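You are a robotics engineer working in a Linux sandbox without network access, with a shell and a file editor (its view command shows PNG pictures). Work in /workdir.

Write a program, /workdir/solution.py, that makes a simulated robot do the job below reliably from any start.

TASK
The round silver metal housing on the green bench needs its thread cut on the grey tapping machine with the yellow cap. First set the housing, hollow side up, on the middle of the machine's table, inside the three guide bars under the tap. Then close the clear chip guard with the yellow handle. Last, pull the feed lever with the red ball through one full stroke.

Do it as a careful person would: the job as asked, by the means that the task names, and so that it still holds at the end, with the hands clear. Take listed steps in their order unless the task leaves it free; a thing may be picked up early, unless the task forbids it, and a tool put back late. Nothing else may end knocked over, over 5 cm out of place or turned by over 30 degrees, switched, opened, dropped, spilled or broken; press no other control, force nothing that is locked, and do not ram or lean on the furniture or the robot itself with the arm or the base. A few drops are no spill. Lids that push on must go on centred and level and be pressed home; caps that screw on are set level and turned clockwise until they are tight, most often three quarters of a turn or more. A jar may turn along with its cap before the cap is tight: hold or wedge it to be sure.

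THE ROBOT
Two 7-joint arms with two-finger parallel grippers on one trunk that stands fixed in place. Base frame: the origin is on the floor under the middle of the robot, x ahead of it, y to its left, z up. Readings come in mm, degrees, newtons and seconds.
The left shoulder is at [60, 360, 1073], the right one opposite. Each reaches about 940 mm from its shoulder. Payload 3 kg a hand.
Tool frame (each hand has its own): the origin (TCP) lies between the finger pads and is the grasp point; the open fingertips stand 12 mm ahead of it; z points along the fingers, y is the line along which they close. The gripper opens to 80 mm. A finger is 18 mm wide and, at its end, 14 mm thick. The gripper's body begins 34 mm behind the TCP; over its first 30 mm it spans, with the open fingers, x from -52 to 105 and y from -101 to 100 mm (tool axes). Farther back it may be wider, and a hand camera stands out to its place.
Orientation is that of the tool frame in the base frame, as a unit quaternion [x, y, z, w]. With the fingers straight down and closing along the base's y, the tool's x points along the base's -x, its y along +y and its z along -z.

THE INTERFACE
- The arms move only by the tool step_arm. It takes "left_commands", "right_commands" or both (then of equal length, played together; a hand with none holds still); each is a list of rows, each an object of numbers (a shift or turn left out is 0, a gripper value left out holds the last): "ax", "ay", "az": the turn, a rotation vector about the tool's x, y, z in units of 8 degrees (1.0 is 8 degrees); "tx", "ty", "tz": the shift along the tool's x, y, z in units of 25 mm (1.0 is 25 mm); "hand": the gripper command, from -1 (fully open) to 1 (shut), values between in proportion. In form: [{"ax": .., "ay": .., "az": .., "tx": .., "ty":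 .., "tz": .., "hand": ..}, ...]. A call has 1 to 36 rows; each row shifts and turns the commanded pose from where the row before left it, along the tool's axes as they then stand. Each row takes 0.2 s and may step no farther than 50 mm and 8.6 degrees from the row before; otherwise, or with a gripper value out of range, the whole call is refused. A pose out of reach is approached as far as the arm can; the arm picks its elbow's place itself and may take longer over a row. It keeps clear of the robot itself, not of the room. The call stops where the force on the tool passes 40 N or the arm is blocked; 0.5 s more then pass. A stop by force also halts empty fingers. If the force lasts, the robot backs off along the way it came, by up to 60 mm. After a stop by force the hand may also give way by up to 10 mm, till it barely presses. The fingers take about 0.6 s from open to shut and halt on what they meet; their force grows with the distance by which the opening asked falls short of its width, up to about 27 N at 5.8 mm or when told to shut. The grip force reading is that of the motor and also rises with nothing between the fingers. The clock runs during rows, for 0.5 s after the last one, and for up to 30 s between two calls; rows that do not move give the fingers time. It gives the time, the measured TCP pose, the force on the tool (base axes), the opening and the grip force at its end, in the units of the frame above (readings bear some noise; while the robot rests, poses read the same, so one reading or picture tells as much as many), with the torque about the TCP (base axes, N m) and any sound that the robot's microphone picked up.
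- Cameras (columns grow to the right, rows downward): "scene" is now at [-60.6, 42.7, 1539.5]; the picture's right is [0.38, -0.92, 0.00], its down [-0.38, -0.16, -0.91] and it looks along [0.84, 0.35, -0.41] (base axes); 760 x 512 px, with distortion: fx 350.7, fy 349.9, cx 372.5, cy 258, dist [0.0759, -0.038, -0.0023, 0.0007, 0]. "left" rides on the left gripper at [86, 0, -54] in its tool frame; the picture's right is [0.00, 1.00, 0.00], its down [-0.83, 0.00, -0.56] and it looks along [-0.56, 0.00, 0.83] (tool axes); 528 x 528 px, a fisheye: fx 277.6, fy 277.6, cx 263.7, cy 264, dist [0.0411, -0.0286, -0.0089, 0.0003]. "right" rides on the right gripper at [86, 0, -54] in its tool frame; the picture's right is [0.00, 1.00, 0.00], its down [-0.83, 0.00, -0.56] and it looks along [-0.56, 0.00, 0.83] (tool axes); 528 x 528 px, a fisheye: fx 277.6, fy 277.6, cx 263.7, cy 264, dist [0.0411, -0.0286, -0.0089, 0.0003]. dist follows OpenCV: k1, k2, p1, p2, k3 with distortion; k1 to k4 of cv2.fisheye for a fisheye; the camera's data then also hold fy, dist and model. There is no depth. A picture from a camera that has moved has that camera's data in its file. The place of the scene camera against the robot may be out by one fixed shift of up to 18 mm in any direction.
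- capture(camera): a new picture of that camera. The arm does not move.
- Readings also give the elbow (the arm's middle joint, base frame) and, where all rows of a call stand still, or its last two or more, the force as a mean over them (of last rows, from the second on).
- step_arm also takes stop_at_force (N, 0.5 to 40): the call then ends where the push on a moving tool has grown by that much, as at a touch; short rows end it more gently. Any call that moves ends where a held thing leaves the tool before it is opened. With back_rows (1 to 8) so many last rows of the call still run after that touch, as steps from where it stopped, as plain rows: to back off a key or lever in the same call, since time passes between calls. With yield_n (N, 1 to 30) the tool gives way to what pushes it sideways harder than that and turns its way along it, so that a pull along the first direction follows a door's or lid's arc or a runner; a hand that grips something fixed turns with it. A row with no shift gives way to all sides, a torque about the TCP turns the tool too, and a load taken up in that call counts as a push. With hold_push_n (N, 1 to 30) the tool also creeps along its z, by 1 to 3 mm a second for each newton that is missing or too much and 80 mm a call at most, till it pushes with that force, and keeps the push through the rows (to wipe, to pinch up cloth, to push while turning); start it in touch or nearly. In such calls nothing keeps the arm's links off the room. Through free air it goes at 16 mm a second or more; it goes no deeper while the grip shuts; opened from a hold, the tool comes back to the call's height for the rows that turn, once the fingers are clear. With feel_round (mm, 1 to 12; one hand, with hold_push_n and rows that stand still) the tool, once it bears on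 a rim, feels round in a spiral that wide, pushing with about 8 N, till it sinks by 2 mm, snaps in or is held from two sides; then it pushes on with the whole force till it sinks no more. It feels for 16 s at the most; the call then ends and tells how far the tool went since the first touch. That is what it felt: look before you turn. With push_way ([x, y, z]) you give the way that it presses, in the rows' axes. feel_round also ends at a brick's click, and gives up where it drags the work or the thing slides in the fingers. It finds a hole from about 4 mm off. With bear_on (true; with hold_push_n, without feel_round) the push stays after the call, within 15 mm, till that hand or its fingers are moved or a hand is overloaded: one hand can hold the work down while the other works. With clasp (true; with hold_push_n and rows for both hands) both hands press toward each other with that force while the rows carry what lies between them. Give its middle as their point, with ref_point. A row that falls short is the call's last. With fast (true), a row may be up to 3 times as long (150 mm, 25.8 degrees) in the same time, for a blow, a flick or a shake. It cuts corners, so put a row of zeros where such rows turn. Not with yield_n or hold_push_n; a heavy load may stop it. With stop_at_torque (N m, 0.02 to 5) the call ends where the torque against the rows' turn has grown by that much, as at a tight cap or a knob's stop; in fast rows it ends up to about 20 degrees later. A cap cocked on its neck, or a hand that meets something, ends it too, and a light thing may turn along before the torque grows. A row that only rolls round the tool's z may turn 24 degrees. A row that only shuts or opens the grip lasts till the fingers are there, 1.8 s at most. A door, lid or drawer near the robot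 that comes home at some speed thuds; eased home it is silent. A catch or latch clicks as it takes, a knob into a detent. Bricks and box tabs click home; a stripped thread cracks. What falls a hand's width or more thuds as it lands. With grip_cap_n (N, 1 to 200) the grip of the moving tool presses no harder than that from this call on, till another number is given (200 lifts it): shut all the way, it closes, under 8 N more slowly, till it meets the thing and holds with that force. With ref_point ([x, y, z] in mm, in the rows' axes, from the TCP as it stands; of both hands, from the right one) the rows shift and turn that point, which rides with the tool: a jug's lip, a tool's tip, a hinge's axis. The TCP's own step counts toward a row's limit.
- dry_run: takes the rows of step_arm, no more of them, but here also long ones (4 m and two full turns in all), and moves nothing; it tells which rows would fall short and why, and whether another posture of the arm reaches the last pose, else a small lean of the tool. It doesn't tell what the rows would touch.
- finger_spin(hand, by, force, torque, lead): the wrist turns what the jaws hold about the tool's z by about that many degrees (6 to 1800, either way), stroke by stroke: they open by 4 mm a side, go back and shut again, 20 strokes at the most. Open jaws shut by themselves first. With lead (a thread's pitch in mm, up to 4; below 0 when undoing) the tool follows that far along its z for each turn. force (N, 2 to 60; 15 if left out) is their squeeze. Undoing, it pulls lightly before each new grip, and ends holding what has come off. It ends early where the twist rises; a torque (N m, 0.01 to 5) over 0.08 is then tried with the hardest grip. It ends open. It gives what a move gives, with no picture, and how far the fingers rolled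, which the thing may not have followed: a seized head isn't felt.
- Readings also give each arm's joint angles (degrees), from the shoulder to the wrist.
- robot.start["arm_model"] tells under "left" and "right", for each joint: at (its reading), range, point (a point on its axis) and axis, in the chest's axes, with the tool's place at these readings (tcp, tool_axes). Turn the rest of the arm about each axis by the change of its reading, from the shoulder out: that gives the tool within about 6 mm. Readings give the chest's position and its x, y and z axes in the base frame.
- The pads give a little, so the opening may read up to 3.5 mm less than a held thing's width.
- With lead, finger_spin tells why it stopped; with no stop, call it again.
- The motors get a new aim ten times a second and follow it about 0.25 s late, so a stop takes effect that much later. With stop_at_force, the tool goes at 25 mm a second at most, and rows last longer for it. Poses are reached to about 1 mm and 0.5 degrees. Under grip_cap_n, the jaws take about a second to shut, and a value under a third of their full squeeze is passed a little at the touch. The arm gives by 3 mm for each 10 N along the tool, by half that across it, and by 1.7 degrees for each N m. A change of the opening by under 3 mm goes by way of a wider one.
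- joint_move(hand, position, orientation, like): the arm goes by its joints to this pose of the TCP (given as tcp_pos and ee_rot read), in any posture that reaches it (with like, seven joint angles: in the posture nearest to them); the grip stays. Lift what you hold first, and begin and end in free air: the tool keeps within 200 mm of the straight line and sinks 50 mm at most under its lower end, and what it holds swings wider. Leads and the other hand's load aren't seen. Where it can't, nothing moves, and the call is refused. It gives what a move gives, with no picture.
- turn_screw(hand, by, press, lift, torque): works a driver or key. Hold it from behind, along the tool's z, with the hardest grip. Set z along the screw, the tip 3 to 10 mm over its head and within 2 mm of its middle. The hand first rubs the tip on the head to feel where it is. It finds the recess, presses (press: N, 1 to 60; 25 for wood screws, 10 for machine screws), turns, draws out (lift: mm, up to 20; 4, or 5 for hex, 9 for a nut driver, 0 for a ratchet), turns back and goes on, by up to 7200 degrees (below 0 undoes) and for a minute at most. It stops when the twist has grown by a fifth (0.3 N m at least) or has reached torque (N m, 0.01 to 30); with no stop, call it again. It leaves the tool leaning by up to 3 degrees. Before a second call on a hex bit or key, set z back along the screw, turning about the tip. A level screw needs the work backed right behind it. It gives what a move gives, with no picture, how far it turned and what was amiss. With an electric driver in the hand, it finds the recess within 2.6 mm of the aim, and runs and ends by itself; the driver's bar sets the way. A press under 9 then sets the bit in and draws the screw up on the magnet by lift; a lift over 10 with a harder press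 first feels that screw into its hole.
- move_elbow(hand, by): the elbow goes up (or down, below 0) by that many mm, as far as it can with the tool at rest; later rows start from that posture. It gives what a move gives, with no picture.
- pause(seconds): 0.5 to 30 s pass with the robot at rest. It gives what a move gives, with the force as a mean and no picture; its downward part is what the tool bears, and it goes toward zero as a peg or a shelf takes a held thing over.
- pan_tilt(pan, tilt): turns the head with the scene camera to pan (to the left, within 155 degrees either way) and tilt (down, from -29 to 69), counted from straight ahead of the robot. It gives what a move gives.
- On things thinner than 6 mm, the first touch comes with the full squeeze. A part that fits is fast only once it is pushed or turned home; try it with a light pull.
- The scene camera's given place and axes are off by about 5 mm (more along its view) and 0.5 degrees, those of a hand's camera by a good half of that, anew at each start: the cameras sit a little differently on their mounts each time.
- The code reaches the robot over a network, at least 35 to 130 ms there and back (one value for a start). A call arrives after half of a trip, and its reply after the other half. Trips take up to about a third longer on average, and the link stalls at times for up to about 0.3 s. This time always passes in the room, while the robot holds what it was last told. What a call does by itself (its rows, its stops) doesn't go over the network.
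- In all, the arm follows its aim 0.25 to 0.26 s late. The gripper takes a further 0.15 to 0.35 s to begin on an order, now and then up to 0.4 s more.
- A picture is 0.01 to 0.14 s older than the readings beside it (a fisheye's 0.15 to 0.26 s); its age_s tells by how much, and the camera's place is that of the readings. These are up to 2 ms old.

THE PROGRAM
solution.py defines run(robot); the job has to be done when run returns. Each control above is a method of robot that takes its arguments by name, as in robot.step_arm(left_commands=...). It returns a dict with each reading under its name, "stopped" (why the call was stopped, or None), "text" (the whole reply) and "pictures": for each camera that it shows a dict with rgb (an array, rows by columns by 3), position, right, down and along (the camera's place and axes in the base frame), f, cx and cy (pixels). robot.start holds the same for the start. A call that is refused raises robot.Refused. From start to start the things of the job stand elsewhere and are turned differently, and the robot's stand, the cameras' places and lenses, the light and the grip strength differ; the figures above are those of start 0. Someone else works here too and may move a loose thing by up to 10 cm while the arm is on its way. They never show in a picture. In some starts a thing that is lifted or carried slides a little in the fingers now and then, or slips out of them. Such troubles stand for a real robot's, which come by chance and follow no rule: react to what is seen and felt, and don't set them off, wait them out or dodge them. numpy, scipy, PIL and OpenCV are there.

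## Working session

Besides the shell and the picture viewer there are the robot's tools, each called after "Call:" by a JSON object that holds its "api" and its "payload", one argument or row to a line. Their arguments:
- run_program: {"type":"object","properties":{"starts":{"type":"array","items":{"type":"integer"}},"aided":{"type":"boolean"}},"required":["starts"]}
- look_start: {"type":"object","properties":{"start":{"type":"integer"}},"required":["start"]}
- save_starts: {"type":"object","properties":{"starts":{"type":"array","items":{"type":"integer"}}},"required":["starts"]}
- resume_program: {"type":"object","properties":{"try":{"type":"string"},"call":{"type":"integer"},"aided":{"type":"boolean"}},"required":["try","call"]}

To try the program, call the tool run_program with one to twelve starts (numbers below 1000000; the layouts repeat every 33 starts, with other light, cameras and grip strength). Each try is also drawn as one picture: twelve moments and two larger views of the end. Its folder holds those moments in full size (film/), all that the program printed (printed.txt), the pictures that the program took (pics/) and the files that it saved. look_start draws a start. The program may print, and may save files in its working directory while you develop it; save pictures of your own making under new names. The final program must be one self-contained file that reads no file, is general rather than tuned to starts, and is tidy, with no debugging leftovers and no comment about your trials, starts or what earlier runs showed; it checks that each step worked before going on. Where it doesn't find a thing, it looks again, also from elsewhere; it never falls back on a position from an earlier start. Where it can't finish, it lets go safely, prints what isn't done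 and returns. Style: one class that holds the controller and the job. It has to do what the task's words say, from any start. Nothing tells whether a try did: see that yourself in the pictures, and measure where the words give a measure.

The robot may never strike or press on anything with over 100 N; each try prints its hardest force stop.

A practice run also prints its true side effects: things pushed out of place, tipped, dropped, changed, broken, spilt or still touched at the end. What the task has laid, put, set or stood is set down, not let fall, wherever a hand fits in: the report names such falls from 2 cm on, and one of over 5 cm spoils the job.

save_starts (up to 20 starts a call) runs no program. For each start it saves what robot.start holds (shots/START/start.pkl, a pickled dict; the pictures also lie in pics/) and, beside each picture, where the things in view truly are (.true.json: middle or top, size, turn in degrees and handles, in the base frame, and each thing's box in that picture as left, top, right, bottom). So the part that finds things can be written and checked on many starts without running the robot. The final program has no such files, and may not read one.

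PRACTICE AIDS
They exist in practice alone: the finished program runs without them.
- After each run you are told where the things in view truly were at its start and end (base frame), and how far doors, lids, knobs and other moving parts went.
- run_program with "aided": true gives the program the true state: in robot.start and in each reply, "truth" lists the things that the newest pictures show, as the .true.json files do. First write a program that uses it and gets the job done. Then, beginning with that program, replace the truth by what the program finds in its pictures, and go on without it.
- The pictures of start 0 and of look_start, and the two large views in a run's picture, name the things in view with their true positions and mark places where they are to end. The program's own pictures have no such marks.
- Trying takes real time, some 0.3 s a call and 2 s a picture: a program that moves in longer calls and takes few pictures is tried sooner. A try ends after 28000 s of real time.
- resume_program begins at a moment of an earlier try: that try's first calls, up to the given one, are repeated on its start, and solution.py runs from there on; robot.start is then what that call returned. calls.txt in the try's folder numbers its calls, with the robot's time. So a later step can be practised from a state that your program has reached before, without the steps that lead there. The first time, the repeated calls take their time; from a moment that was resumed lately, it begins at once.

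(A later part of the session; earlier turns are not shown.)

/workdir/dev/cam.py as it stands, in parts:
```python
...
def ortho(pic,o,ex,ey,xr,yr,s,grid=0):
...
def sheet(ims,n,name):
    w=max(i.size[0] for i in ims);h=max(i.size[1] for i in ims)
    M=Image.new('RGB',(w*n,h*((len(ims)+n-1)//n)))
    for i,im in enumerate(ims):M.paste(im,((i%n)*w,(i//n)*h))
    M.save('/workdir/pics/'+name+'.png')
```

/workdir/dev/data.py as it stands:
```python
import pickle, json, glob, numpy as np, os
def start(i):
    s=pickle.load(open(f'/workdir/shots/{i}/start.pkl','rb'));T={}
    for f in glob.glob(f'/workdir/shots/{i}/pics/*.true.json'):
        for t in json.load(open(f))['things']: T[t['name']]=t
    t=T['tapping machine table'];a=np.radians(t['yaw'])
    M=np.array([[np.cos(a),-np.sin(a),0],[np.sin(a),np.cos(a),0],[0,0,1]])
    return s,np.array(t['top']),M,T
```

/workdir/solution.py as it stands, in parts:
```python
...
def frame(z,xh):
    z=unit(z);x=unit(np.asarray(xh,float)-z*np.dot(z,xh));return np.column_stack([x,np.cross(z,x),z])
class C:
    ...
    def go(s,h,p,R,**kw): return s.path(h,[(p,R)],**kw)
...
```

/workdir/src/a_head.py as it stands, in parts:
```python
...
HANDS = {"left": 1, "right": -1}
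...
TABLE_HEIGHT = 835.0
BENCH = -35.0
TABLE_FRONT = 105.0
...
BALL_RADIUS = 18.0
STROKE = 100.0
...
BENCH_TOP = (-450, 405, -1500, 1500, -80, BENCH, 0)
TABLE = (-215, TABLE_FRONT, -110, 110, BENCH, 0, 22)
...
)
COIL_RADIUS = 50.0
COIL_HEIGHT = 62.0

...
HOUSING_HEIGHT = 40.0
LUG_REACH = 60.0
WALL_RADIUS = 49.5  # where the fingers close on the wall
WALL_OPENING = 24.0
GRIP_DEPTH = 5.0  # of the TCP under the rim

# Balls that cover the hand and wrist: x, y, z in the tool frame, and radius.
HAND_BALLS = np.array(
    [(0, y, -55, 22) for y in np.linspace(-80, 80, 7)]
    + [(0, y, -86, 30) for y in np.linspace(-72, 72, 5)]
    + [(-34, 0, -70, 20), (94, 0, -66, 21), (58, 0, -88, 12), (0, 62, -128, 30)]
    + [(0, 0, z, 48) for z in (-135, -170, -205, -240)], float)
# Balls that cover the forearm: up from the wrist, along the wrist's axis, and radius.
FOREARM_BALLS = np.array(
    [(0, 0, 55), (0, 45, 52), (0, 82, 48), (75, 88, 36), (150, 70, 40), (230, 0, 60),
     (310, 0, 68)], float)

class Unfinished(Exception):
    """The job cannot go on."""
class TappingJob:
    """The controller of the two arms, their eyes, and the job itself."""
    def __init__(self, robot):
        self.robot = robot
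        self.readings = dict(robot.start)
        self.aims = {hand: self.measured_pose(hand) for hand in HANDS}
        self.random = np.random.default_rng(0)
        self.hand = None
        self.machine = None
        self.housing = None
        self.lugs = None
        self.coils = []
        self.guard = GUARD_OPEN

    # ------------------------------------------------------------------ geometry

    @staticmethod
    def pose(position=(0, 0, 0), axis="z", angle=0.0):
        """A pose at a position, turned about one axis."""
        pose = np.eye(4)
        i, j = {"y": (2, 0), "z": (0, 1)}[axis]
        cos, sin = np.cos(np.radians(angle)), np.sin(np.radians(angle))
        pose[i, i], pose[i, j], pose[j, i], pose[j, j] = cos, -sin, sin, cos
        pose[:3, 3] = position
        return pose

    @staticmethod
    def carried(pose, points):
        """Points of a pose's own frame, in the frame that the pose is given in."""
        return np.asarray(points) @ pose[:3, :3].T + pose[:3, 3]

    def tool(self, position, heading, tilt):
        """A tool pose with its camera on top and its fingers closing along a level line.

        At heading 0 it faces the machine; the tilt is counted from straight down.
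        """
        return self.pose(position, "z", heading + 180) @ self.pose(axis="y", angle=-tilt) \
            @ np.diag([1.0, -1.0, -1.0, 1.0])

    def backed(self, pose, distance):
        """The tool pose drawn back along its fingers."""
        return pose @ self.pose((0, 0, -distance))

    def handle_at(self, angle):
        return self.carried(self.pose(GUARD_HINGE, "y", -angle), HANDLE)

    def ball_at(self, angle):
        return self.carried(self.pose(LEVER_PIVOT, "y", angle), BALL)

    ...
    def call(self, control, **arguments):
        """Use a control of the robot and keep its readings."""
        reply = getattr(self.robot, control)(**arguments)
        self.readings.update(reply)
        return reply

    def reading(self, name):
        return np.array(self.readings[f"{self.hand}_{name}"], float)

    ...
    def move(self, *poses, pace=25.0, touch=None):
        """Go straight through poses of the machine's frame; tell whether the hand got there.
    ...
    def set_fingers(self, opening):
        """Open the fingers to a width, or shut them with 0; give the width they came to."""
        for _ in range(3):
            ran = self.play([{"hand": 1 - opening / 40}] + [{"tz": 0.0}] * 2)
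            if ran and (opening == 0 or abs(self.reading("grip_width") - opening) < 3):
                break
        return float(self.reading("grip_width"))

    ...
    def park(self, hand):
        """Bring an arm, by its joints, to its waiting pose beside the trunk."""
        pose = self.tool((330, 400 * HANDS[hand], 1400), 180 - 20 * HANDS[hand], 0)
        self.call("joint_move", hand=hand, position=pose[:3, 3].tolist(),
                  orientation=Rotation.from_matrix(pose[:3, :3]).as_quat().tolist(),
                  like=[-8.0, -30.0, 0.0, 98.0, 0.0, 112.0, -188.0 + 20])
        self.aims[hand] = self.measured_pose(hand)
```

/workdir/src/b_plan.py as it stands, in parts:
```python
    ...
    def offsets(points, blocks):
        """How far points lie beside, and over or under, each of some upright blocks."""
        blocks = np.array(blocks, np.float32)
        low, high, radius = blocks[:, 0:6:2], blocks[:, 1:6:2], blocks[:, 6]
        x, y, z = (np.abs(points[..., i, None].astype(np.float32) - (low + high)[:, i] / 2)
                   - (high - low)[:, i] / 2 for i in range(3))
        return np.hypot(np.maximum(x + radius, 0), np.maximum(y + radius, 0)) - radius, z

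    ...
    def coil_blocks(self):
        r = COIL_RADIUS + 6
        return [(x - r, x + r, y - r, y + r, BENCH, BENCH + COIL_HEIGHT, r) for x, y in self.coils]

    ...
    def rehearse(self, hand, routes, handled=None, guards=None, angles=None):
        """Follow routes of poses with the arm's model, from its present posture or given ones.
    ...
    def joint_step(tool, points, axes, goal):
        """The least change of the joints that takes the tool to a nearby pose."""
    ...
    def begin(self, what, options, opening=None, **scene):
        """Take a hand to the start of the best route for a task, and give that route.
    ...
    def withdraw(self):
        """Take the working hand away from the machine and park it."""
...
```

```bash
cd /workdir && cat > src/d_job.py <<'EOF'

    # ------------------------------------------------------------------ looking

    def look(self, what, point, distances, tilts):
        """Bring a hand's camera to look at a point, and give its picture.

        Distances and tilts are listed with the most wanted first.
        """
        point = np.array(point, float)

        def options(hand):
            for (i, distance), (j, tilt), turn in itertools.product(
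                    enumerate(distances), enumerate(tilts), (0, -20, 20, -40, 40)):
                aimed = self.tool(point, self.bearing(hand, point) / 2 + turn, tilt)
                yield [aimed @ self.pose(-CAMERA - distance * CAMERA_AXIS)], \
                    3 * (i + j) + abs(turn) / 8

        self.begin(f"a view of {what}", options)
        return self.picture(self.hand)

    def survey(self):
        """Find the machine, the coils and roughly the housing with the head's camera."""
        self.withdraw()
        first = self.readings["head pan, tilt"]
        for pan, tilt in (first, (0, 32), (25, 32), (-25, 32), (55, 32), (-55, 32)):
            if (pan, tilt) != tuple(self.readings["head pan, tilt"]):
                self.call("pan_tilt", pan=pan, tilt=tilt)
            if self.read_bench(self.picture("scene")):
                return
        raise Unfinished("the machine and the housing were not found")

    def find_table(self):
        """Fix the machine's frame from nearby."""
        for distances, tilts in (((350, 310, 400), (78, 70, 62, 54)),
                                 ((290, 330), (70, 80, 60, 50)), ((420, 380), (66, 58, 76))):
            if self.read_table(self.look("the table", (30, 0, 0), distances, tilts), 30):
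                return
        raise Unfinished("the machine's table was not made out")

    def find_housing(self):
        """Fix the housing's pose from nearby, starting where it was last seen."""
        for distance in (210, 320, None, 260):
            if distance is None:
                self.survey()
                continue
            place = self.housing[:3, 3]
            tilts = (34, 44, 24, 54, 64) if place[0] > 170 else (66, 74, 58, 50)
            if self.read_housing(self.look("the housing", place,
                                           (distance, distance - 40, distance + 40), tilts)):
                return
        raise Unfinished("the housing was lost from sight")

    # ------------------------------------------------------------------ the housing

    def floor_under(self, place):
        """The height of what lies under the housing's middle."""
        return 0.0 if self.offsets(np.asarray(place), [TABLE])[0][0] < 0 else BENCH

    @staticmethod
    def lean(pose):
        return np.degrees(np.arccos(min(pose[2, 2], 1.0)))

    def stands_on_table(self):
        place = self.housing[:3, 3]
        return self.floor_under(place) == 0 and abs(place[2] - HOUSING_HEIGHT) < 5 \
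            and self.lean(self.housing) < 3.5

    def trails(self, start):
        """Ways for the housing's rim from a place to the table, each with a cost.

        A trail lifts it a little, goes round the coils to the table's front, rises, moves
        over the table and comes down. Only where no low way is open does it pass over a coil.
        """
        low, high = BENCH + HOUSING_HEIGHT + LIFT, HOUSING_HEIGHT + LIFT - 2
        trails = []
        for (level, top, penalty), corner, gate in itertools.product(
                ((low, high, 0), (low + COIL_HEIGHT, low + COIL_HEIGHT, 25)),
                (None, (200, start[1]), (start[0], 60), (start[0], -60), (330, 0)),
                ((185, 0), (185, 35), (185, -35), (185, 80), (185, -80), (175, 130))):
            level = max(level, start[2] + LIFT)
            top = max(top, level)
            points = np.array([(*start[:2], level), (*(corner or start[:2]), level),
                               (*gate, level), (*gate, top), (70, 0, top)])
            path = np.linspace(points[:-1], points[1:], 12).reshape(-1, 3)
            beside = self.offsets(path, self.coil_blocks() + [TABLE])[0] - LUG_REACH
            tops = np.array([BENCH + COIL_HEIGHT] * len(self.coils) + [0])
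            room = np.where(path[:, 2:] - HOUSING_HEIGHT > tops + 8, 99, beside)
            if (room >= np.minimum(room[0] - 1, 4)).all():
                length = np.linalg.norm(np.diff(points, axis=0), axis=1).sum()
                trails.append((points, penalty + length / 40 + max(20 - room.min(), 0) / 2))
        return sorted(trails, key=lambda trail: trail[1])

    def carries(self, housing, grip, trail, headings):
        """Routes that take a held housing along a trail, with their costs.

        The grip is the tool's pose in the housing's frame.
        """
        now = self.heading(housing @ grip)
        own = self.heading(grip)
        for heading, x in itertools.product(headings, (60, 78)):
            places = [*trail[:-1], (x, 0, trail[-1][2]), (x, 0, HOUSING_HEIGHT)]
            turns = [now, now] + [heading] * 4
            route = [self.pose(place, "z", turn - own) @ grip for place, turn in zip(places, turns)]
            yield route + [self.backed(route[-1], 50)], (x - 60) / 6 + abs(heading - now) / 30

    def transfers(self, hand):
        """Routes that grasp the housing's wall between two lugs and set it on the table."""
        place = self.housing[:3, 3]
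        bearing = self.bearing(hand, place)
        for trail, cost in self.trails(place)[:1]:
            for side, tilt, turn in itertools.product((1, -1), (36, 28, 41), range(-70, 71, 14)):
                heading = bearing + turn
                from_lug = abs((heading + 90 * side - self.lugs + 60) % 120 - 60)
                if from_lug < 30:
                    continue
                grip = self.tool((0, side * WALL_RADIUS, -GRIP_DEPTH), 0, tilt)
                turned = self.housing @ self.pose(axis="z", angle=heading)
                grasp = turned @ grip
                headings = self.bearing(hand, np.zeros(3)) + np.arange(-45, 46, 22.5)
                for route, more in self.carries(turned, grip, trail, headings):
                    yield [self.backed(grasp, 60), grasp] + route, \
                        cost + more + abs(tilt - 34) / 2 + max(42 - from_lug, 0) / 2

    def grasp_housing(self):
        """Grip the housing's wall; tell whether it is in the fingers."""
        hover, grasp = self.begin("the housing", self.transfers, WALL_OPENING,
                                  handled="housing")[:2]
        for distance in (30, 0):
            planned = self.housing[:3, 3]
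            seen = self.read_rim(self.picture(self.hand), self.housing, 12)
            if seen is None or np.linalg.norm(seen[:3, 3] - planned) > 12:
                self.move(hover)
                return False
            self.housing = seen
            grasp = self.pose(seen[:3, 3] - planned) @ grasp
            if not (self.move(self.backed(grasp, distance + 6), pace=5, touch=5)
                    and self.move(self.backed(grasp, distance), pace=1.5, touch=5)):
                if np.linalg.norm(self.here()[:3, 3] - grasp[:3, 3]) > 6:
                    self.move(hover)
                    return False
        if 2 < self.set_fingers(0) < 12:
            self.grip = np.linalg.inv(self.housing) @ self.here()
            return True
        self.release()
        return False

    def follow_hold(self):
        """See how the housing hangs in the fingers; give how far it has shifted in them."""
        expected = self.here() @ np.linalg.inv(self.grip)
        seen = self.read_rim(self.picture(self.hand), expected, 24, loose=True)
        if seen is None or self.reading("grip_width") < 1.5:
            self.housing = expected
            return np.inf
        self.housing = seen
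        self.grip = np.linalg.inv(seen) @ self.here()
        return np.linalg.norm(seen[:3, 3] - expected[:3, 3])

    def holds_well(self):
        """Look whether the housing still hangs firmly and nearly level in the fingers."""
        return self.follow_hold() < np.inf and self.grip[2, 3] < 7 - GRIP_DEPTH \
            and self.lean(self.housing) < 12

    def carry_housing(self):
        """Take the gripped housing to the table; put it down early where it slides."""
        start = self.housing[:3, 3]
        lifted = self.move(self.pose((0, 0, LIFT)) @ self.here(), pace=5)
        if lifted and self.lean(self.housing) > 6:
            level = self.pose((*start[:2], HOUSING_HEIGHT + LIFT))
            lifted = self.move(self.pose(level[:3, 3] - start) @ self.housing @ self.grip,
                               level @ self.grip, pace=5, touch=8)
        if self.holds_well() and lifted:
            self.travel(self.housing[:3, 3] - (0, 0, LIFT))
        self.set_down()

    def travel(self, start):
        """Carry the lifted housing until it hangs over the table, or as far as that is safe."""
        headings = self.bearing(self.hand, np.zeros(3)) + np.arange(-60, 61, 10)
        options = [(route, cost + more) for trail, cost in self.trails(start)[:3]
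                   for route, more in self.carries(self.housing, self.grip, trail, headings)]
        if not options:
            return
        routes, costs = zip(*options)
        margins = self.rehearse(self.hand, routes, handled="housing")[0]
        best = np.argmax(np.where(margins > 1, margins - costs, -np.inf))
        if margins[best] <= 1:
            return
        *before, gate, raised, over, _, _ = routes[best]
        grip = self.grip
        if self.move(*before, gate, raised, pace=15, touch=10) and self.holds_well():
            change = np.linalg.inv(grip) @ self.grip
            if self.move(raised @ change, over @ change, pace=15, touch=6):
                self.follow_hold()
            elif self.reading("grip_width") > 1.5:
                self.move(raised @ change, pace=10, touch=10)
                self.follow_hold()

    def set_down(self):
        """Lower the housing, if it is still held, until it stands; then let it go."""
        if self.reading("grip_width") > 1.5:
            place = (self.here() @ np.linalg.inv(self.grip))[:3, 3]
            drop = place[2] - HOUSING_HEIGHT - self.floor_under(place)
            start = self.here()
            if drop < 7 or self.move(self.pose((0, 0, 7 - drop)) @ start, pace=4, touch=4):
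                self.move(self.pose((0, 0, -drop - 12)) @ start, pace=1, touch=4)
        self.housing = self.here() @ np.linalg.inv(self.grip)
        self.release()

    def release(self):
        """Open the fingers and draw them out of the housing."""
        if self.reading("grip_width") > 1.5:
            self.set_fingers(WALL_OPENING)
        self.grip = None
        self.move(self.backed(self.here(), 50), pace=8, touch=8)

    def pushes(self, hand):
        """Routes on which two fingertips slide the housing in between the guide bars."""
        x, y, _ = self.housing[:3, 3]
        for heading, tilt in itertools.product((0, -10, 10, -20, 20), (56, 50, 62, 68)):
            behind = self.pose(axis="z", angle=heading)[:3, 0]
            start, end = (self.tool(np.add((*place, PUSH_HEIGHT), behind * reach), heading, tilt)
                          for place, reach in (((x, y), PUSH_REACH + 16), ((0, 0), PUSH_REACH)))
            above = self.pose(behind * 20 + (0, 0, 45))
            yield [above @ start, start, end, above @ end], abs(heading) / 3 + abs(tilt - 56) / 3

    def centre_housing(self):
        """Slide the housing to the table's middle, looking after each short push."""
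        _, start, end, _ = self.begin("the housing on the table", self.pushes, PUSH_OPENING,
                                      handled="housing")
        moving = self.move(start, pace=8, touch=5)
        for _ in range(10):
            picture = self.picture(self.hand)
            self.read_table(picture, 3)
            seen = self.read_rim(picture, self.housing, 24)
            if seen is None:
                break
            self.housing = seen
            way = -seen[:3, 3] * (1, 1, 0)
            if not moving or way[0] > -1.2:
                break
            way *= min(max(0.6, 6 / -way[0]), 1)
            way[1] = np.clip(way[1] * 1.3, way[0] / 2, -way[0] / 2)
            goal = self.pose(way) @ np.linalg.inv(self.machine) @ self.aims[self.hand]
            goal[0, 3] = max(goal[0, 3], end[0, 3] - 9)
            moving = self.move(goal, pace=3, touch=10)
            self.housing = self.pose(way / 2) @ seen
        back = self.pose((20, 0, 0)) @ self.here()
        self.move(back, self.pose((20, 0, 35)) @ back, pace=10)

    def load_housing(self):
        for _ in range(ATTEMPTS):
            self.find_housing()
            x, y, _ = self.housing[:3, 3]
            if self.stands_on_table() and np.hypot(x, y) < CENTRED:
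                return
            if self.stands_on_table() and abs(y) < min(x, 12 + x / 8):
                self.centre_housing()
            elif self.grasp_housing():
                self.carry_housing()
        raise Unfinished("the housing did not come to stand on the table's middle")

    # ------------------------------------------------------------------ guard and lever

    def swings(self):
        """The guard's angles on its way down, and how the shut fingers stand to its handle.

        While the guard is high the fingers' flat bears on the handle, later their tips.
        """
        flat, tips, corner = (15, 0, 0), (0, 0, -18), (24, 0, -30)
        high = np.linspace(self.guard, min(self.guard, 60), 5)
        low = np.linspace(high[-1], 8, 6)
        steps = [(high[0], (36, 0, 0))] + [(angle, flat) for angle in high] \
            + [(high[-1], (24, 0, 0)), (high[-1], corner)] if self.guard > 65 else []
        return steps + [(low[0], (0, 0, -36))] + [(angle, tips) for angle in low] \
            + [(0, tips), (0, (0, 0, -70))]

    def shut_guard(self):
        for _ in range(3):
            steps = self.swings()

            def options(_):
                for heading, tilt in itertools.product((0, -15, 15, -30, 30), (50, 44, 57, 64)):
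                    yield [self.tool(self.handle_at(angle), heading, tilt) @ self.pose(offset)
                           for angle, offset in steps], abs(heading) / 4 + abs(tilt - 50) / 3

            *swing, shut, away = self.begin("the guard", options, 0, handled="guard",
                                            guards=[angle for angle, _ in steps])
            if self.move(*swing, pace=6, touch=15):
                self.move(self.pose((-8, 0, 0)) @ shut, pace=0.8, touch=4)
                self.guard = 0.0
            else:
                away = self.backed(self.here(), 60)
            self.move(away, pace=10)
            self.guard = self.read_guard(self.picture(self.hand))
            if self.guard < 4:
                self.guard = 0.0
                return
        raise Unfinished("the guard did not shut")

    def strokes(self, _):
        """Routes on which the gripped ball goes through the lever's stroke."""
        angles = np.linspace(0, STROKE, 21)
        for heading, top, bottom, short in itertools.product(
                (0, -8, 8, -16, 16), range(35, 100, 10), range(35, 90, 13), (0, 5)):
            arc = [self.backed(self.tool(self.ball_at(angle), heading, tilt), short)
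                   for angle, tilt in zip(angles, np.linspace(top, bottom, len(angles)))]
            yield [self.backed(arc[0], 55)] + arc, \
                abs(heading) / 2 + short + abs(top - 65) / 10 + abs(bottom - 55) / 10

    def pull_lever(self):
        for _ in range(3):
            before, *arc = self.begin("the lever", self.strokes, 70, handled="lever")
            stroked = False
            if self.move(arc[0], pace=5, touch=6) \
                    and abs(self.set_fingers(0) - 2 * BALL_RADIUS) < 6:
                stroked = self.stroke(arc)
            self.set_fingers(70)
            self.move(self.backed(self.here(), 55), pace=10)
            if stroked:
                return
        raise Unfinished("the lever did not go through its stroke")

    def stroke(self, arc):
        """Pull the gripped ball down to the lever's stop and lead it back."""
        done = self.move(*arc[:-1], pace=6)
        if done:
            shift = self.ball_at(STROKE + 3) - self.ball_at(STROKE)
            self.move(arc[-1], self.pose(shift) @ arc[-1], pace=1, touch=8)
        here = self.here()[:3, 3]
        nearest = int(np.argmin([np.linalg.norm(pose[:3, 3] - here) for pose in arc]))
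        held = self.reading("grip_width") > BALL_RADIUS
        if held:
            self.move(*arc[nearest::-1], pace=12)
        return done and held and np.linalg.norm(arc[-1][:3, 3] - here) < 12

    # ------------------------------------------------------------------ the whole job

    def find_things(self):
        for hand in HANDS:
            self.park(hand)
        self.survey()
        self.find_table()

    def let_go(self):
        """Put down what is held and take the hand away, as far as that can be done."""
        try:
            if self.grip is not None:
                self.set_down()
            self.withdraw()
        except (Unfinished, self.robot.Refused) as trouble:
            print(f"The hand stays where it is: {trouble}.")

    def run(self):
        steps = [(self.find_things, "finding the machine and the housing"),
                 (self.load_housing, "setting the housing on the table"),
                 (self.shut_guard, "closing the guard"),
                 (self.pull_lever, "pulling the lever")]
        try:
            while steps:
                steps[0][0]()
                steps.pop(0)
            print("The housing is on the table, the guard is shut and the lever was pulled.")
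        except (Unfinished, self.robot.Refused) as trouble:
            print(f"Not done: {', '.join(name for _, name in steps)} ({trouble}).")
        self.let_go()


def run(robot):
    TappingJob(robot).run()
EOF
python3 - <<'EOF'
import re
p='/workdir/src/a_head.py';s=open(p).read()
s=s.replace('''GRIP_DEPTH = 5.0  # of the TCP under the rim
''','''GRIP_DEPTH = 5.0  # of the TCP under the rim
LIFT = 15.0
PUSH_OPENING = 44.0
PUSH_HEIGHT = 27.0
PUSH_REACH = 62.0  # from the TCP to the middle of the housing that it pushes
CENTRED = 4.5
ATTEMPTS = 14

# The hand's camera in the tool frame.
CAMERA = np.array([86.0, 0.0, -54.0])
CAMERA_AXIS = np.array([-0.56, 0.0, 0.83])
''')
s=s.replace('''        self.lugs = None
''','''        self.lugs = None
        self.grip = None
''')
s=s.replace('''    def backed(self''','''    @staticmethod
    def heading(tool):
        return np.degrees(np.arctan2(-tool[0, 1], tool[1, 1]))

    def backed(self''')
open(p,'w').write(s)
EOF
cat > dev/build.py <<'EOF'
import sys,glob
src=''.join(open(f).read() for f in sorted(glob.glob('/workdir/src/[a-z]_*.py')))
open('/workdir/dev/sol.py','w').write(src)
mode=sys.argv[1] if len(sys.argv)>1 else None
if mode=='final': open('/workdir/solution.py','w').write(src)
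elif mode: open('/workdir/solution.py','w').write(src+'\n\n'+open('/workdir/dev/wrap.py').read()+'\n'+''.join(a+'\n' for a in sys.argv[2:]))
EOF
python3 dev/build.py; cd dev; python3 - <<'EOF'
import numpy as np, sol
from data import start
np.set_printoptions(precision=2,suppress=True,linewidth=150)
class R: pass
s,o,M,T=start(4);r=R();r.start=s
j=sol.TappingJob(r)
t=j.tool((0,0,0),0,50);print(t, j.heading(t), j.heading(j.tool((0,0,0),25,50)))
for h in sol.HANDS:
    P=j.tool((330,400*sol.HANDS[h],1400),180-20*sol.HANDS[h],0)
    q=np.array([[-8.0, -30.0, 0.0, 98.0, 0.0, 112.0, -168]])
    for i in range(30):
        t,p,a=j.arm(h,q);q=q+j.joint_step(t,p,a,P[None])
    print(h,q,t[0],p[0],a[0],sep='\n')
EOF
```

```text
[[-0.64  0.   -0.77  0.  ]
 [ 0.    1.    0.    0.  ]
 [ 0.77  0.   -0.64  0.  ]
 [ 0.    0.    0.    1.  ]] -7.016709298534876e-15 24.99999999999999
left
[[   2.49  -38.45   -5.21  103.57   -3.57  114.73 -203.09]]
[[   0.94   -0.34    0.    330.  ]
 [  -0.34   -0.94   -0.    400.  ]
 [  -0.      0.     -1.   1400.  ]
 [   0.      0.      0.      1.  ]]
[[  60.2   360.   1073.  ]
 [  60.2   360.   1073.  ]
 [-136.1   368.59 1320.44]
 [ -71.52  373.26 1371.56]
 [ 242.13  395.32 1607.  ]
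 [ 242.13  395.32 1607.  ]
 [ 330.    400.01 1500.  ]]
[[ 0.    0.   -1.  ]
 [ 0.04  1.    0.  ]
 [ 0.62 -0.03 -0.78]
 [-0.03  1.   -0.06]
 [-0.91 -0.05 -0.42]
 [-0.05  1.    0.  ]
 [-0.    0.    1.  ]]
right
[[   2.49  -38.44   -5.2   103.55   -3.55  114.74 -203.07]]
[[   0.94    0.34   -0.    330.  ]
 [   0.34   -0.94   -0.   -400.  ]
 [   0.     -0.     -1.   1400.  ]
 [   0.      0.      0.      1.  ]]
[[  60.2  -360.   1073.  ]
 [  60.2  -360.   1073.  ]
 [-136.07 -368.52 1320.51]
 [ -71.47 -373.24 1371.55]
 [ 242.09 -395.19 1607.1 ]
 [ 242.09 -395.19 1607.1 ]
 [ 329.98 -399.91 1500.  ]]
[[ 0.    0.    1.  ]
 [-0.04  1.    0.  ]
 [-0.62 -0.03  0.78]
 [ 0.03  1.    0.06]
 [ 0.91 -0.05  0.42]
 [ 0.05  1.   -0.  ]
 [-0.   -0.   -1.  ]]
```

```bash
cd /workdir && python3 - <<'EOF'
p='/workdir/src/a_head.py';s=open(p).read()
s=s.replace('180 - 20 * HANDS[hand], 0)','180, 0)').replace('like=[-8.0, -30.0, 0.0, 98.0, 0.0, 112.0, -188.0 + 20]','like=[0.0, -38.0, 0.0, 103.0, 0.0, 115.0, -182.0]')
open(p,'w').write(s)
EOF
cd dev; python3 - <<'EOF'
from cam import *
from data import start
ims=[]
for i in range(20):
    s,o,M,T=start(i)
    im=ortho(s['pictures']['scene'],o+[0,0,5],M[:,1],-M[:,0],(-450,470),(-440,-20),0.42)
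    ImageDraw.Draw(im).text((2,2),str(i),fill='red');ims.append(im)
sheet(ims,4,'o20')
EOF
```

```text
(no output)
```

View /workdir/pics/o20.png

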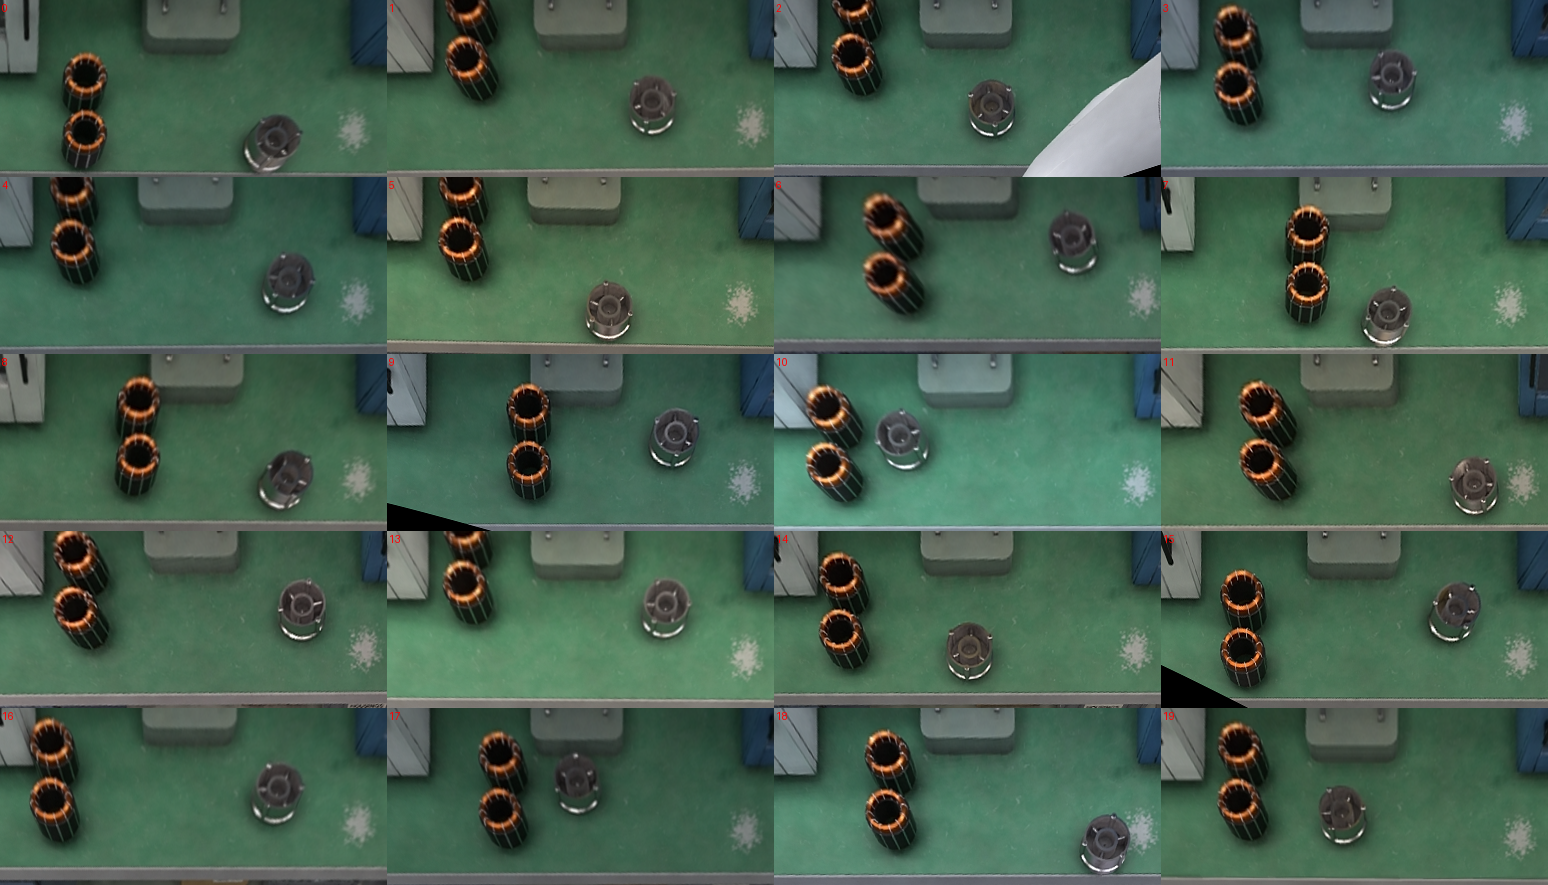

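```bash
cd /workdir/dev; python3 - <<'EOF'
from cam import *
ims=[]
for f in ['008_start37/g0','008_start37/g1','008_start37/c2','008_start37/c3','008_start37/p0','008_start37/d4']:
    d=pickle.load(open(f'../runs/{f}.pkl','rb'));im=Image.fromarray(d['pictures']['right']['rgb']);ImageDraw.Draw(im).text((2,2),f,fill='red');ims.append(im)
sheet(ims,3,'hv')
EOF
```

```text
(no output)
```

View /workdir/pics/hv.png

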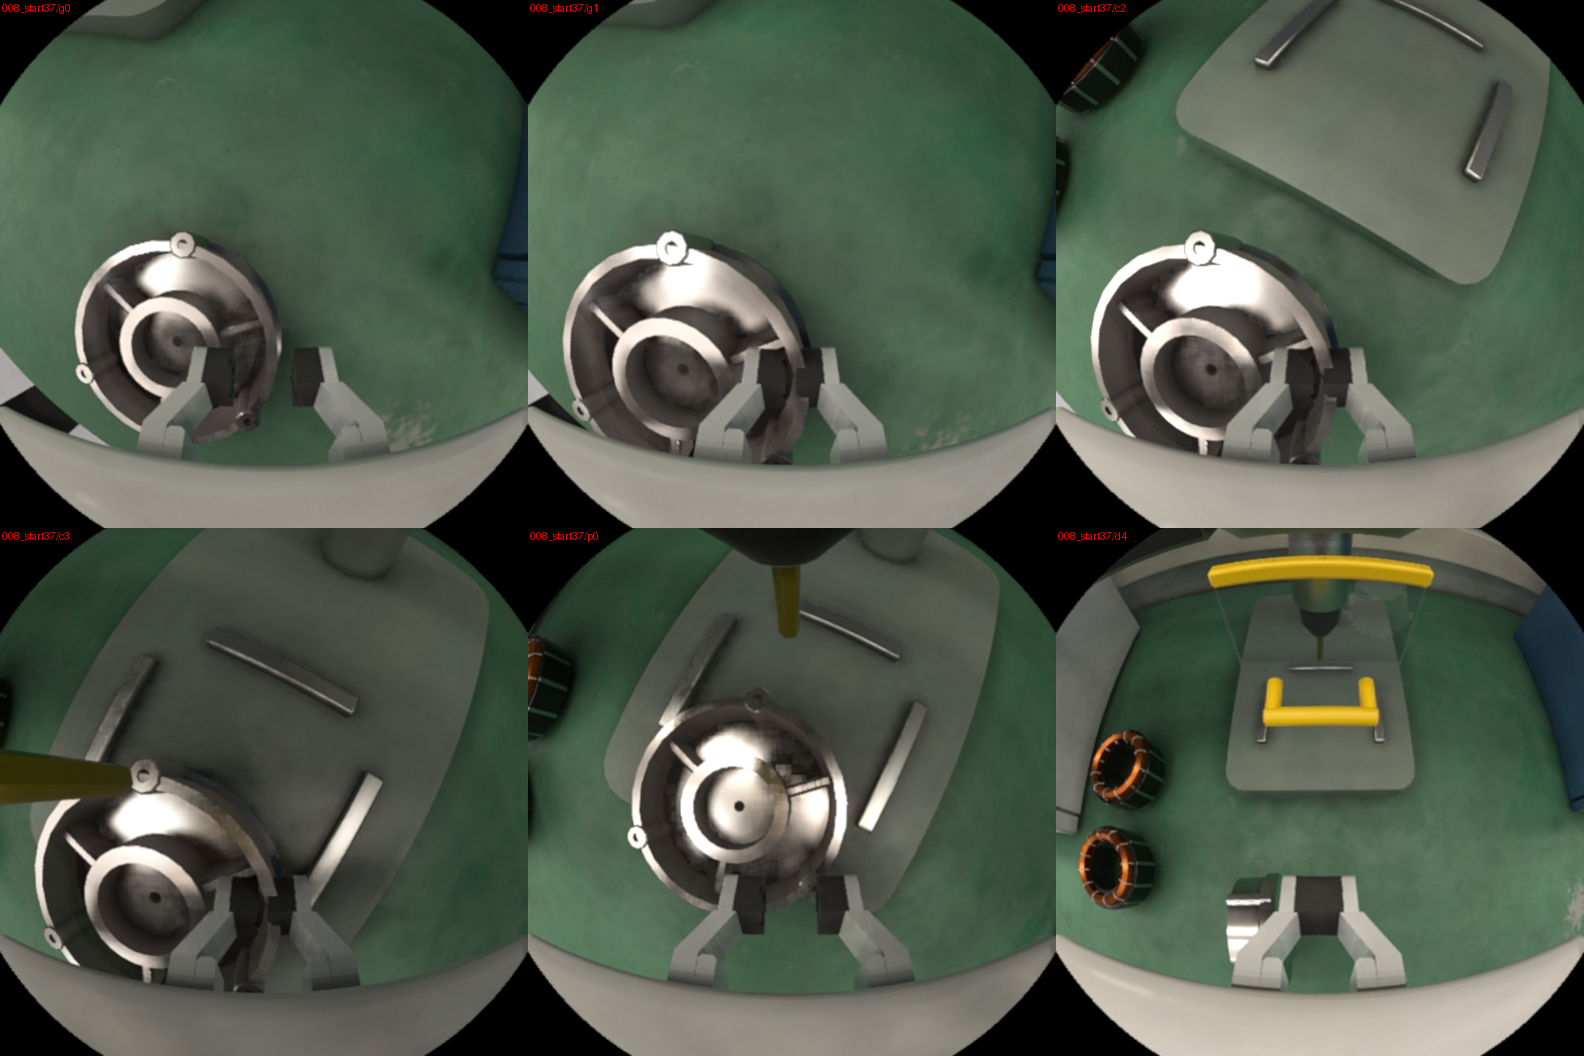

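```bash
cd /workdir && cat > src/c_eye.py <<'EOF'

    # ------------------------------------------------------------------ seeing

    @staticmethod
    def project(picture, points):
        """The columns and rows at which points of the base frame show; far off if they don't."""
        axes = np.array([picture[name] for name in ("right", "down", "along")], np.float32)
        local = (np.asarray(points) - picture["position"]).astype(np.float32) @ axes.T
        depth = np.maximum(local[..., 2], 1e-3)
        x, y = np.clip(local[..., 0] / depth, -9, 9), np.clip(local[..., 1] / depth, -9, 9)
        square = x * x + y * y + 1e-12
        k = [float(term) for term in picture["dist"]]
        if picture["model"] == "fisheye":
            angle = np.arctan(np.sqrt(square))
            scale = angle * np.polyval(k[::-1] + [1], angle * angle) / np.sqrt(square)
            u, v = x * scale, y * scale
            shown = (angle < 1.03) & (y < 0.8)  # the hand's body hides what lies lower
        else:
            scale = 1 + square * (k[0] + square * (k[1] + square * k[4]))
            u = x * scale + 2 * k[2] * x * y + k[3] * (square + 2 * x * x)
            v = y * scale + 2 * k[3] * x * y + k[2] * (square + 2 * y * y)
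            shown = square < 2
        return (np.where(shown, u * picture["f"] + picture["cx"], -999).astype(np.float32),
                np.where(shown, v * picture["fy"] + picture["cy"], -999).astype(np.float32))

    @staticmethod
    def sample(image, columns, rows):
        return cv2.remap(image, columns, rows, cv2.INTER_LINEAR)

    @staticmethod
    def blurred(image, width):
        return cv2.GaussianBlur(image, (0, 0), width)

    def colours(self, picture):
        """How much each pixel looks like each of the colours that matter, from 0 to 1."""
        red, green, blue = np.log(picture["rgb"].astype(np.float32) + 12).transpose(2, 0, 1)
        warm, sunny, leafy = red - green, green - blue, green - (red + blue) / 2

        def over(values, low, high):
            return np.clip((values - low) / (high - low), 0, 1)

        return {"yellow": over(sunny, 0.45, 0.8) * over(warm, 0.5, 0.35) * over(warm, -0.2, -0.05),
                "red": over(warm, 0.45, 0.8) * over(sunny, 0.5, 0.3),
                "copper": over(warm, 0.2, 0.4) * over(sunny, 0.1, 0.3),
                "green": over(leafy, 0.12, 0.24) * over(warm, -0.08, -0.2),
                "black": over(np.maximum(red, green), 4.1, 3.7)}

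    def edges(self, picture):
        """Each pixel's edge, as a vector at twice its normal's angle; faint and strong alike."""
        if "edges" not in picture:
            logs = self.blurred(np.log(picture["rgb"].astype(np.float32) + 25), 1.0)
            layers = np.dstack([logs.mean(2), 2.5 * (logs[..., 1] - logs[..., 0])])
            across, down = (cv2.Sobel(layers, -1, 1 - i, i, scale=1 / 8) for i in (0, 1))
            double = np.dstack([(across ** 2 - down ** 2).sum(2), 2 * (across * down).sum(2)])
            power = (across ** 2 + down ** 2).sum(2)
            usual = np.sqrt(self.blurred(power, 4) + np.median(power) + 1e-4)
            picture["edges"] = double / (np.sqrt(power + 1e-9) * usual)[..., None]
        return picture["edges"]

    def edge_score(self, picture, lines, blur):
        """A function that tells how well short lines, carried by poses, lie on a picture's edges.

        The poses are in the machine's frame.
        """
        edges = self.blurred(self.edges(picture), blur) if blur else self.edges(picture)

        def score(poses):
            poses = self.machine @ poses
            ends = lines.reshape(-1, 3) @ np.swapaxes(poses[:, :3, :3], 1, 2) + poses[:, None, :3, 3]
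            u, v = (part.reshape(len(poses), -1, 2) for part in self.project(picture, ends))
            du, dv = u[..., 1] - u[..., 0], v[..., 1] - v[..., 0]
            found = self.sample(edges, u.min(2) + np.abs(du) / 2, v.mean(2))
            fit = (found[..., 0] * (dv * dv - du * du) - found[..., 1] * 2 * du * dv) \
                / (du * du + dv * dv + 1e-6)
            return np.where(u.min(2) > 0, fit, 0).mean(1)

        return score

    @staticmethod
    def varied(pose, changes):
        """A pose shifted and turned about its origin, by rows of three mm and three degrees."""
        poses = np.tile(pose, (len(changes), 1, 1))
        poses[:, :3, 3] += changes[:, :3]
        poses[:, :3, :3] = Rotation.from_rotvec(changes[:, 3:], degrees=True).as_matrix() \
            @ pose[:3, :3]
        return poses

    def fit(self, score, pose, spread, rounds=6, count=250):
        """The pose of the highest score near a given one, by ever narrower random trials."""
        spread = np.array(spread, float)
        middle, scatter = np.zeros(6), np.diag(spread ** 2)
        for _ in range(rounds):
            trials = self.random.multivariate_normal(middle, scatter, count)
            best = trials[np.argsort(-score(self.varied(pose, trials)))[:count // 12]]
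            middle, scatter = best.mean(0), 1.2 * np.cov(best.T) + 0.1 * scatter
        pose = self.varied(pose, middle[None])
        return pose[0], score(pose)[0]

    @staticmethod
    def arc(centre, radius, count, first=0, last=360):
        """Short lines along a level arc."""
        angles = np.radians(np.linspace(first, last, 2 * count + 1)[1::2, None] + (-1, 1))
        return centre + radius * np.stack([np.cos(angles), np.sin(angles), 0 * angles], -1)

    @staticmethod
    def line(start, end, count):
        """Short lines along a straight one."""
        shares = np.linspace(0, 1, 2 * count + 1)[1::2, None, None] + [[-0.01], [0.01]]
        return start + shares * np.subtract(end, start)

    def plan_view(self, picture, image, frame, height):
        """An image laid out on a level plane over the bench; with each cell's place."""
        x, y = np.meshgrid(np.arange(-100, 460, CELL), np.arange(-480, 520, CELL), indexing="ij")
        places = np.dstack([x, y, np.full(x.shape, height)])
        return self.sample(image, *self.project(picture, self.carried(frame, places))), places

    @staticmethod
    def ring_mean(view, inner, outer):
        """A plan view's mean over a ring round each cell."""
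        steps = np.arange(-(outer // CELL), outer // CELL + 1) * CELL
        radius = np.hypot(*np.meshgrid(steps, steps))
        ring = ((radius >= inner) & (radius <= outer)).astype(np.float32)
        return cv2.filter2D(view, -1, ring / ring.sum(), borderType=cv2.BORDER_CONSTANT)

    def machine_score(self, picture, colours, blur):
        """A function that tells how well the machine's colours show at poses of the base frame."""
        images = {name: self.blurred(image, blur) for name, image in colours.items()}

        def score(poses):
            total = 0
            for colour, weight, low, high in PATCHES:
                points = np.array(list(itertools.product(*(
                    np.linspace(a, b, 4 if a != b else 1) for a, b in zip(low, high)))))
                points = points @ np.swapaxes(poses[:, :3, :3], 1, 2) + poses[:, None, :3, 3]
                total += weight * self.sample(images[colour], *self.project(picture, points)).mean(1)
            return total / sum(max(patch[1], 0) for patch in PATCHES)

        return score

    def read_machine(self, picture, colours):
        """The machine's frame as the head's camera sees it, or None."""
        x, y = np.meshgrid(np.arange(0, 1300, 14), np.arange(-1200, 1200, 14))
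        caps = np.dstack([x, y, np.full(x.shape, TABLE_HEIGHT + 400)])
        caps = caps[self.sample(self.blurred(colours["yellow"], 3),
                                *self.project(picture, caps)) > 0.75]
        if not len(caps):
            return None
        caps = caps[self.random.integers(len(caps), size=6000)]
        facing = np.degrees(np.arctan2(-caps[:, 1], -caps[:, 0]))
        poses = self.varied(np.eye(4), np.column_stack([
            caps[:, :2] + self.random.normal(0, 15, (len(caps), 2)),
            np.tile((TABLE_HEIGHT, 0, 0), (len(caps), 1)),
            facing + self.random.uniform(-70, 70, len(caps))]))
        rough, fine = (self.machine_score(picture, colours, blur) for blur in (4, 1.2))
        fits = [self.fit(fine, self.fit(rough, pose, (20, 20, 8, 0, 0, 8))[0], (8, 8, 6, 0, 0, 3))
                for pose in poses[np.argsort(-rough(poses))[:3]]]
        frame, score = max(fits, key=lambda fit: fit[1])
        return frame if score > 0.55 else None

    def read_bench(self, picture):
        """Take the machine, the coils and the housing from a picture of the head's camera."""
        colours = self.colours(picture)
        frame = self.read_machine(picture, colours)
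        if frame is None:
            return False
        if self.machine is None:
            self.machine = self.pose((0, 0, TABLE_HEIGHT - frame[2, 3])) @ frame
        copper, places = self.plan_view(picture, colours["copper"], frame, BENCH + COIL_HEIGHT - 4)
        black = self.plan_view(picture, colours["black"], frame, BENCH + COIL_HEIGHT - 4)[0]
        like = self.ring_mean(copper, 30, 48) * self.ring_mean(black, 0, 24)
        self.coils = []
        while like.max() > 0.12:
            place = places[np.unravel_index(like.argmax(), like.shape)]
            self.coils.append(place[:2])
            like[np.linalg.norm(places - place, axis=2) < 2 * COIL_RADIUS - 5] = 0
        green, places = self.plan_view(picture, colours["green"], frame, BENCH + HOUSING_HEIGHT)
        shown = self.plan_view(picture, np.ones_like(colours["green"]), frame, 0)[0]
        like = self.ring_mean(shown - green, 0, 52) * self.ring_mean(green, 62, 80)
        like[self.offsets(places, self.coil_blocks() + [TABLE])[0].min(2) < 30] = 0
        like[places[..., 0] > BENCH_TOP[1]] = 0
        self.debug = like, places
        if like.max() > 0.3:
            self.housing = self.pose(places[np.unravel_index(like.argmax(), like.shape)])
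        return like.max() > 0.3

    def read_table(self, picture, spread):
        """Correct the machine's frame by the table's outline and its guide bars."""
        lines = [self.line((TABLE_FRONT, -88, 0), (TABLE_FRONT, 88, 0), 20)]
        for side in (1, -1):
            lines += [self.line((-120, 110 * side, 0), (82, 110 * side, 0), 16),
                      self.arc((82, 87 * side, 0), 23, 6, 0, 90 * side),
                      self.line((-70 + 5 * side, -45, 8), (-70 + 5 * side, 45, 8), 8)]
            lines += [self.line((-45, y * side, 8), (45, y * side, 8), 8) for y in (65, 75)]
            lines += [self.line((x, 66 * side, 8), (x, 74 * side, 8), 2) for x in (-45, 45)]
        lines, change = np.concatenate(lines), np.eye(4)
        for blur, reach in ((5, spread), (2, 5), (0, 2)):
            if reach <= spread:
                change, score = self.fit(self.edge_score(picture, lines, blur), change,
                                         (reach, reach, 0, 0, 0, reach / 5), count=250 + 30 * reach)
        self.debug = score
        if score > 0.5:
            self.machine = self.machine @ change
        return score > 0.5

    def rim_lines(self):
        return np.concatenate([self.arc((0, 0, z), radius, count) for radius, z, count in RINGS])

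    def read_rim(self, picture, guess, spread, loose=False):
        """The housing's pose near a guess, or None. Loose lets it rise, sink and lean too."""
        lines, pose = self.rim_lines(), guess
        for blur, reach in ((4, spread / 2), (1.5, 3), (0, 1.2)):
            free = reach * 0.7 * loose
            pose, score = self.fit(self.edge_score(picture, lines, blur), pose,
                                   (reach, reach, free, free, free, 0), count=250 + 350 * loose)
        self.debug = score
        return pose if score > 0.45 else None
EOF
python3 - <<'EOF'
p='/workdir/src/a_head.py';s=open(p).read()
s=s.replace('''COIL_RADIUS = 50.0
''','''# Patches by which the machine is known from afar: colour, weight, and two corners.
PATCHES = (
    ("yellow", 2, (-105, -42, 415), (40, 42, 415)),  # cap
    ("yellow", 1, (58, -35, 374), (58, 35, 405)),
    ("yellow", -1, (58, -35, 345), (58, 35, 352)),
    ("red", 1, (23, 62, 475), (23, 78, 491)),  # ball
    ("red", 1, (30, -258, 349), (30, -70, 349)),  # control box
    ("black", 1, (30, -255, 248), (30, -70, 285)),
    ("green", -2, (-40, -100, 0), (95, 100, 0)),  # table
    ("green", -1, (105, -85, -25), (105, 85, -25)),
    ("green", 1, (122, -90, BENCH), (122, 90, BENCH)),  # the bench round it
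    ("green", 1, (-20, 128, 0), (80, 128, 0)),
    ("green", 1, (-20, -128, 0), (80, -128, 0)),
)
CELL = 4  # of a plan view of the bench
COIL_RADIUS = 50.0
''')
s=s.replace('''LUG_REACH = 60.0
''','''RINGS = ((55, 0, 40), (50, 0, 32), (26, -4, 20), (19, -4, 16))  # radius, height, points
LUG_REACH = 60.0
''')
open(p,'w').write(s)
EOF
python3 dev/build.py; cd dev; cat > t_scene.py <<'EOF'
import numpy as np, sol, time, sys
from data import start
np.set_printoptions(precision=1,suppress=True,linewidth=150)
class R: pass
for i in range(20):
    s,o,M,T=start(i);r=R();r.start=s
    j=sol.TappingJob(r);t=time.time();pic=dict(s['pictures']['scene'])
    ok=j.read_bench(pic);t=time.time()-t
    if j.machine is None: print(i,'none');continue
    c=j.colours(pic);f=j.read_machine(pic,c);sc=j.machine_score(pic,c,1.2)(f[None])[0]
    H=M.T@(np.array(T['bare bearing housing']['centre'])-o)
    like,pl=j.debug;l2=like.copy()
    if j.housing is not None: l2[np.linalg.norm(pl-j.housing[:3,3],axis=2)<80]=0
    print(i,ok,'%.1fs sc %.2f'%(t,sc),M.T@(f[:3,3]-o),'yaw %.1f'%np.degrees(np.arcsin((M.T@j.machine[:3,:3])[1,0])),'H',None if j.housing is None else (j.housing[:2,3]-H[:2]),'%.2f %.2f'%(like.max(),l2.max()),np.array(j.coils).tolist())
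EOF
python3 t_scene.py
```

```text
0 True 0.9s sc 0.86 [-5.3 12.1  0.3] yaw -0.7 H [10.  6.] 0.79 0.51 [[356.0, -260.0], [224.0, -260.0]]
1 True 0.8s sc 0.92 [-14.    2.6   1.2] yaw 1.2 H [10.  1.] 0.85 0.52 [[188.0, -256.0], [60.0, -256.0]]
2 True 1.0s sc 0.90 [-20.2   4.6  -1.5] yaw -1.4 H [5.9 5.8] 0.85 0.50 [[192.0, -256.0], [64.0, -260.0]]
3 True 0.7s sc 0.81 [-29.3 -11.9  -4.5] yaw 2.0 H [12. -4.] 0.79 0.54 [[256.0, -264.0], [124.0, -260.0]]
4 True 0.8s sc 0.87 [ -8.5 -11.1  12.9] yaw 1.6 H [16. -2.] 0.87 0.51 [[208.0, -264.0], [76.0, -260.0]]
5 True 1.0s sc 0.92 [-19.9  -2.9   2.2] yaw 1.9 H [ 29. -17.] 0.80 0.50 [[204.0, -272.0], [72.0, -268.0]]
6 True 0.9s sc 0.77 [-21.5   5.6   9.6] yaw 1.6 H [11.  -5.1] 0.92 0.55 [[296.0, -172.0], [164.0, -168.0]]
7 True 0.8s sc 0.87 [-20.7  -9.1  -7.9] yaw 3.3 H [ 23. -18.] 0.78 0.51 [[300.0, -112.0], [172.0, -104.0]]
8 True 0.8s sc 0.88 [-30.9  21.8  -5.5] yaw -2.1 H [ 7. 14.] 0.81 0.50 [[308.0, -136.0], [180.0, -136.0]]
9 True 0.8s sc 0.83 [-6.4 -0.8  2.4] yaw -1.3 H [3. 7.] 0.89 0.51 [[304.0, -104.0], [176.0, -108.0]]
10 True 0.8s sc 0.69 [-16.1  -5.4  -8.1] yaw 1.2 H [ 6. -6.] 0.93 0.50 [[300.0, -316.0], [168.0, -312.0]]
11 True 0.8s sc 0.88 [ -6.3 -11.9   2.1] yaw 0.6 H [18.  1.] 0.78 0.50 [[300.0, -188.0], [168.0, -188.0]]
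12 True 0.7s sc 0.88 [-25.2  -2.2   6.7] yaw 2.5 H [16. -4.] 0.86 0.56 [[244.0, -264.0], [116.0, -260.0]]
13 True 0.9s sc 0.89 [-18.5   0.2   0.3] yaw 1.0 H [13. -0.] 0.89 0.50 [[180.0, -260.0], [48.0, -260.0]]
14 True 0.8s sc 0.92 [-30.6   5.6  -0.5] yaw 0.1 H [18.  2.] 0.82 0.51 [[304.0, -292.0], [176.0, -292.0]]
15 True 1.1s sc 0.94 [-12.3   9.6   7.2] yaw -2.0 H [1. 8.] 0.93 0.50 [[344.0, -248.0], [216.0, -256.0]]
16 True 0.8s sc 0.90 [-34.4   0.   13.5] yaw -0.7 H [10.  3.] 0.90 0.50 [[312.0, -312.0], [180.0, -316.0]]
17 True 0.8s sc 0.86 [-36.3  -2.6  -9. ] yaw 4.9 H [ 10. -15.] 0.66 0.51 [[288.0, -200.0], [160.0, -192.0]]
18 True 0.8s sc 0.89 [-11.4   7.1  13. ] yaw 0.4 H [22.  2.] 0.62 0.51 [[304.0, -176.0], [172.0, -176.0]]
19 True 0.7s sc 0.90 [-23.3  -2.1 -10.6] yaw 2.7 H [  7. -13.] 0.89 0.50 [[256.0, -272.0], [128.0, -268.0]]
```

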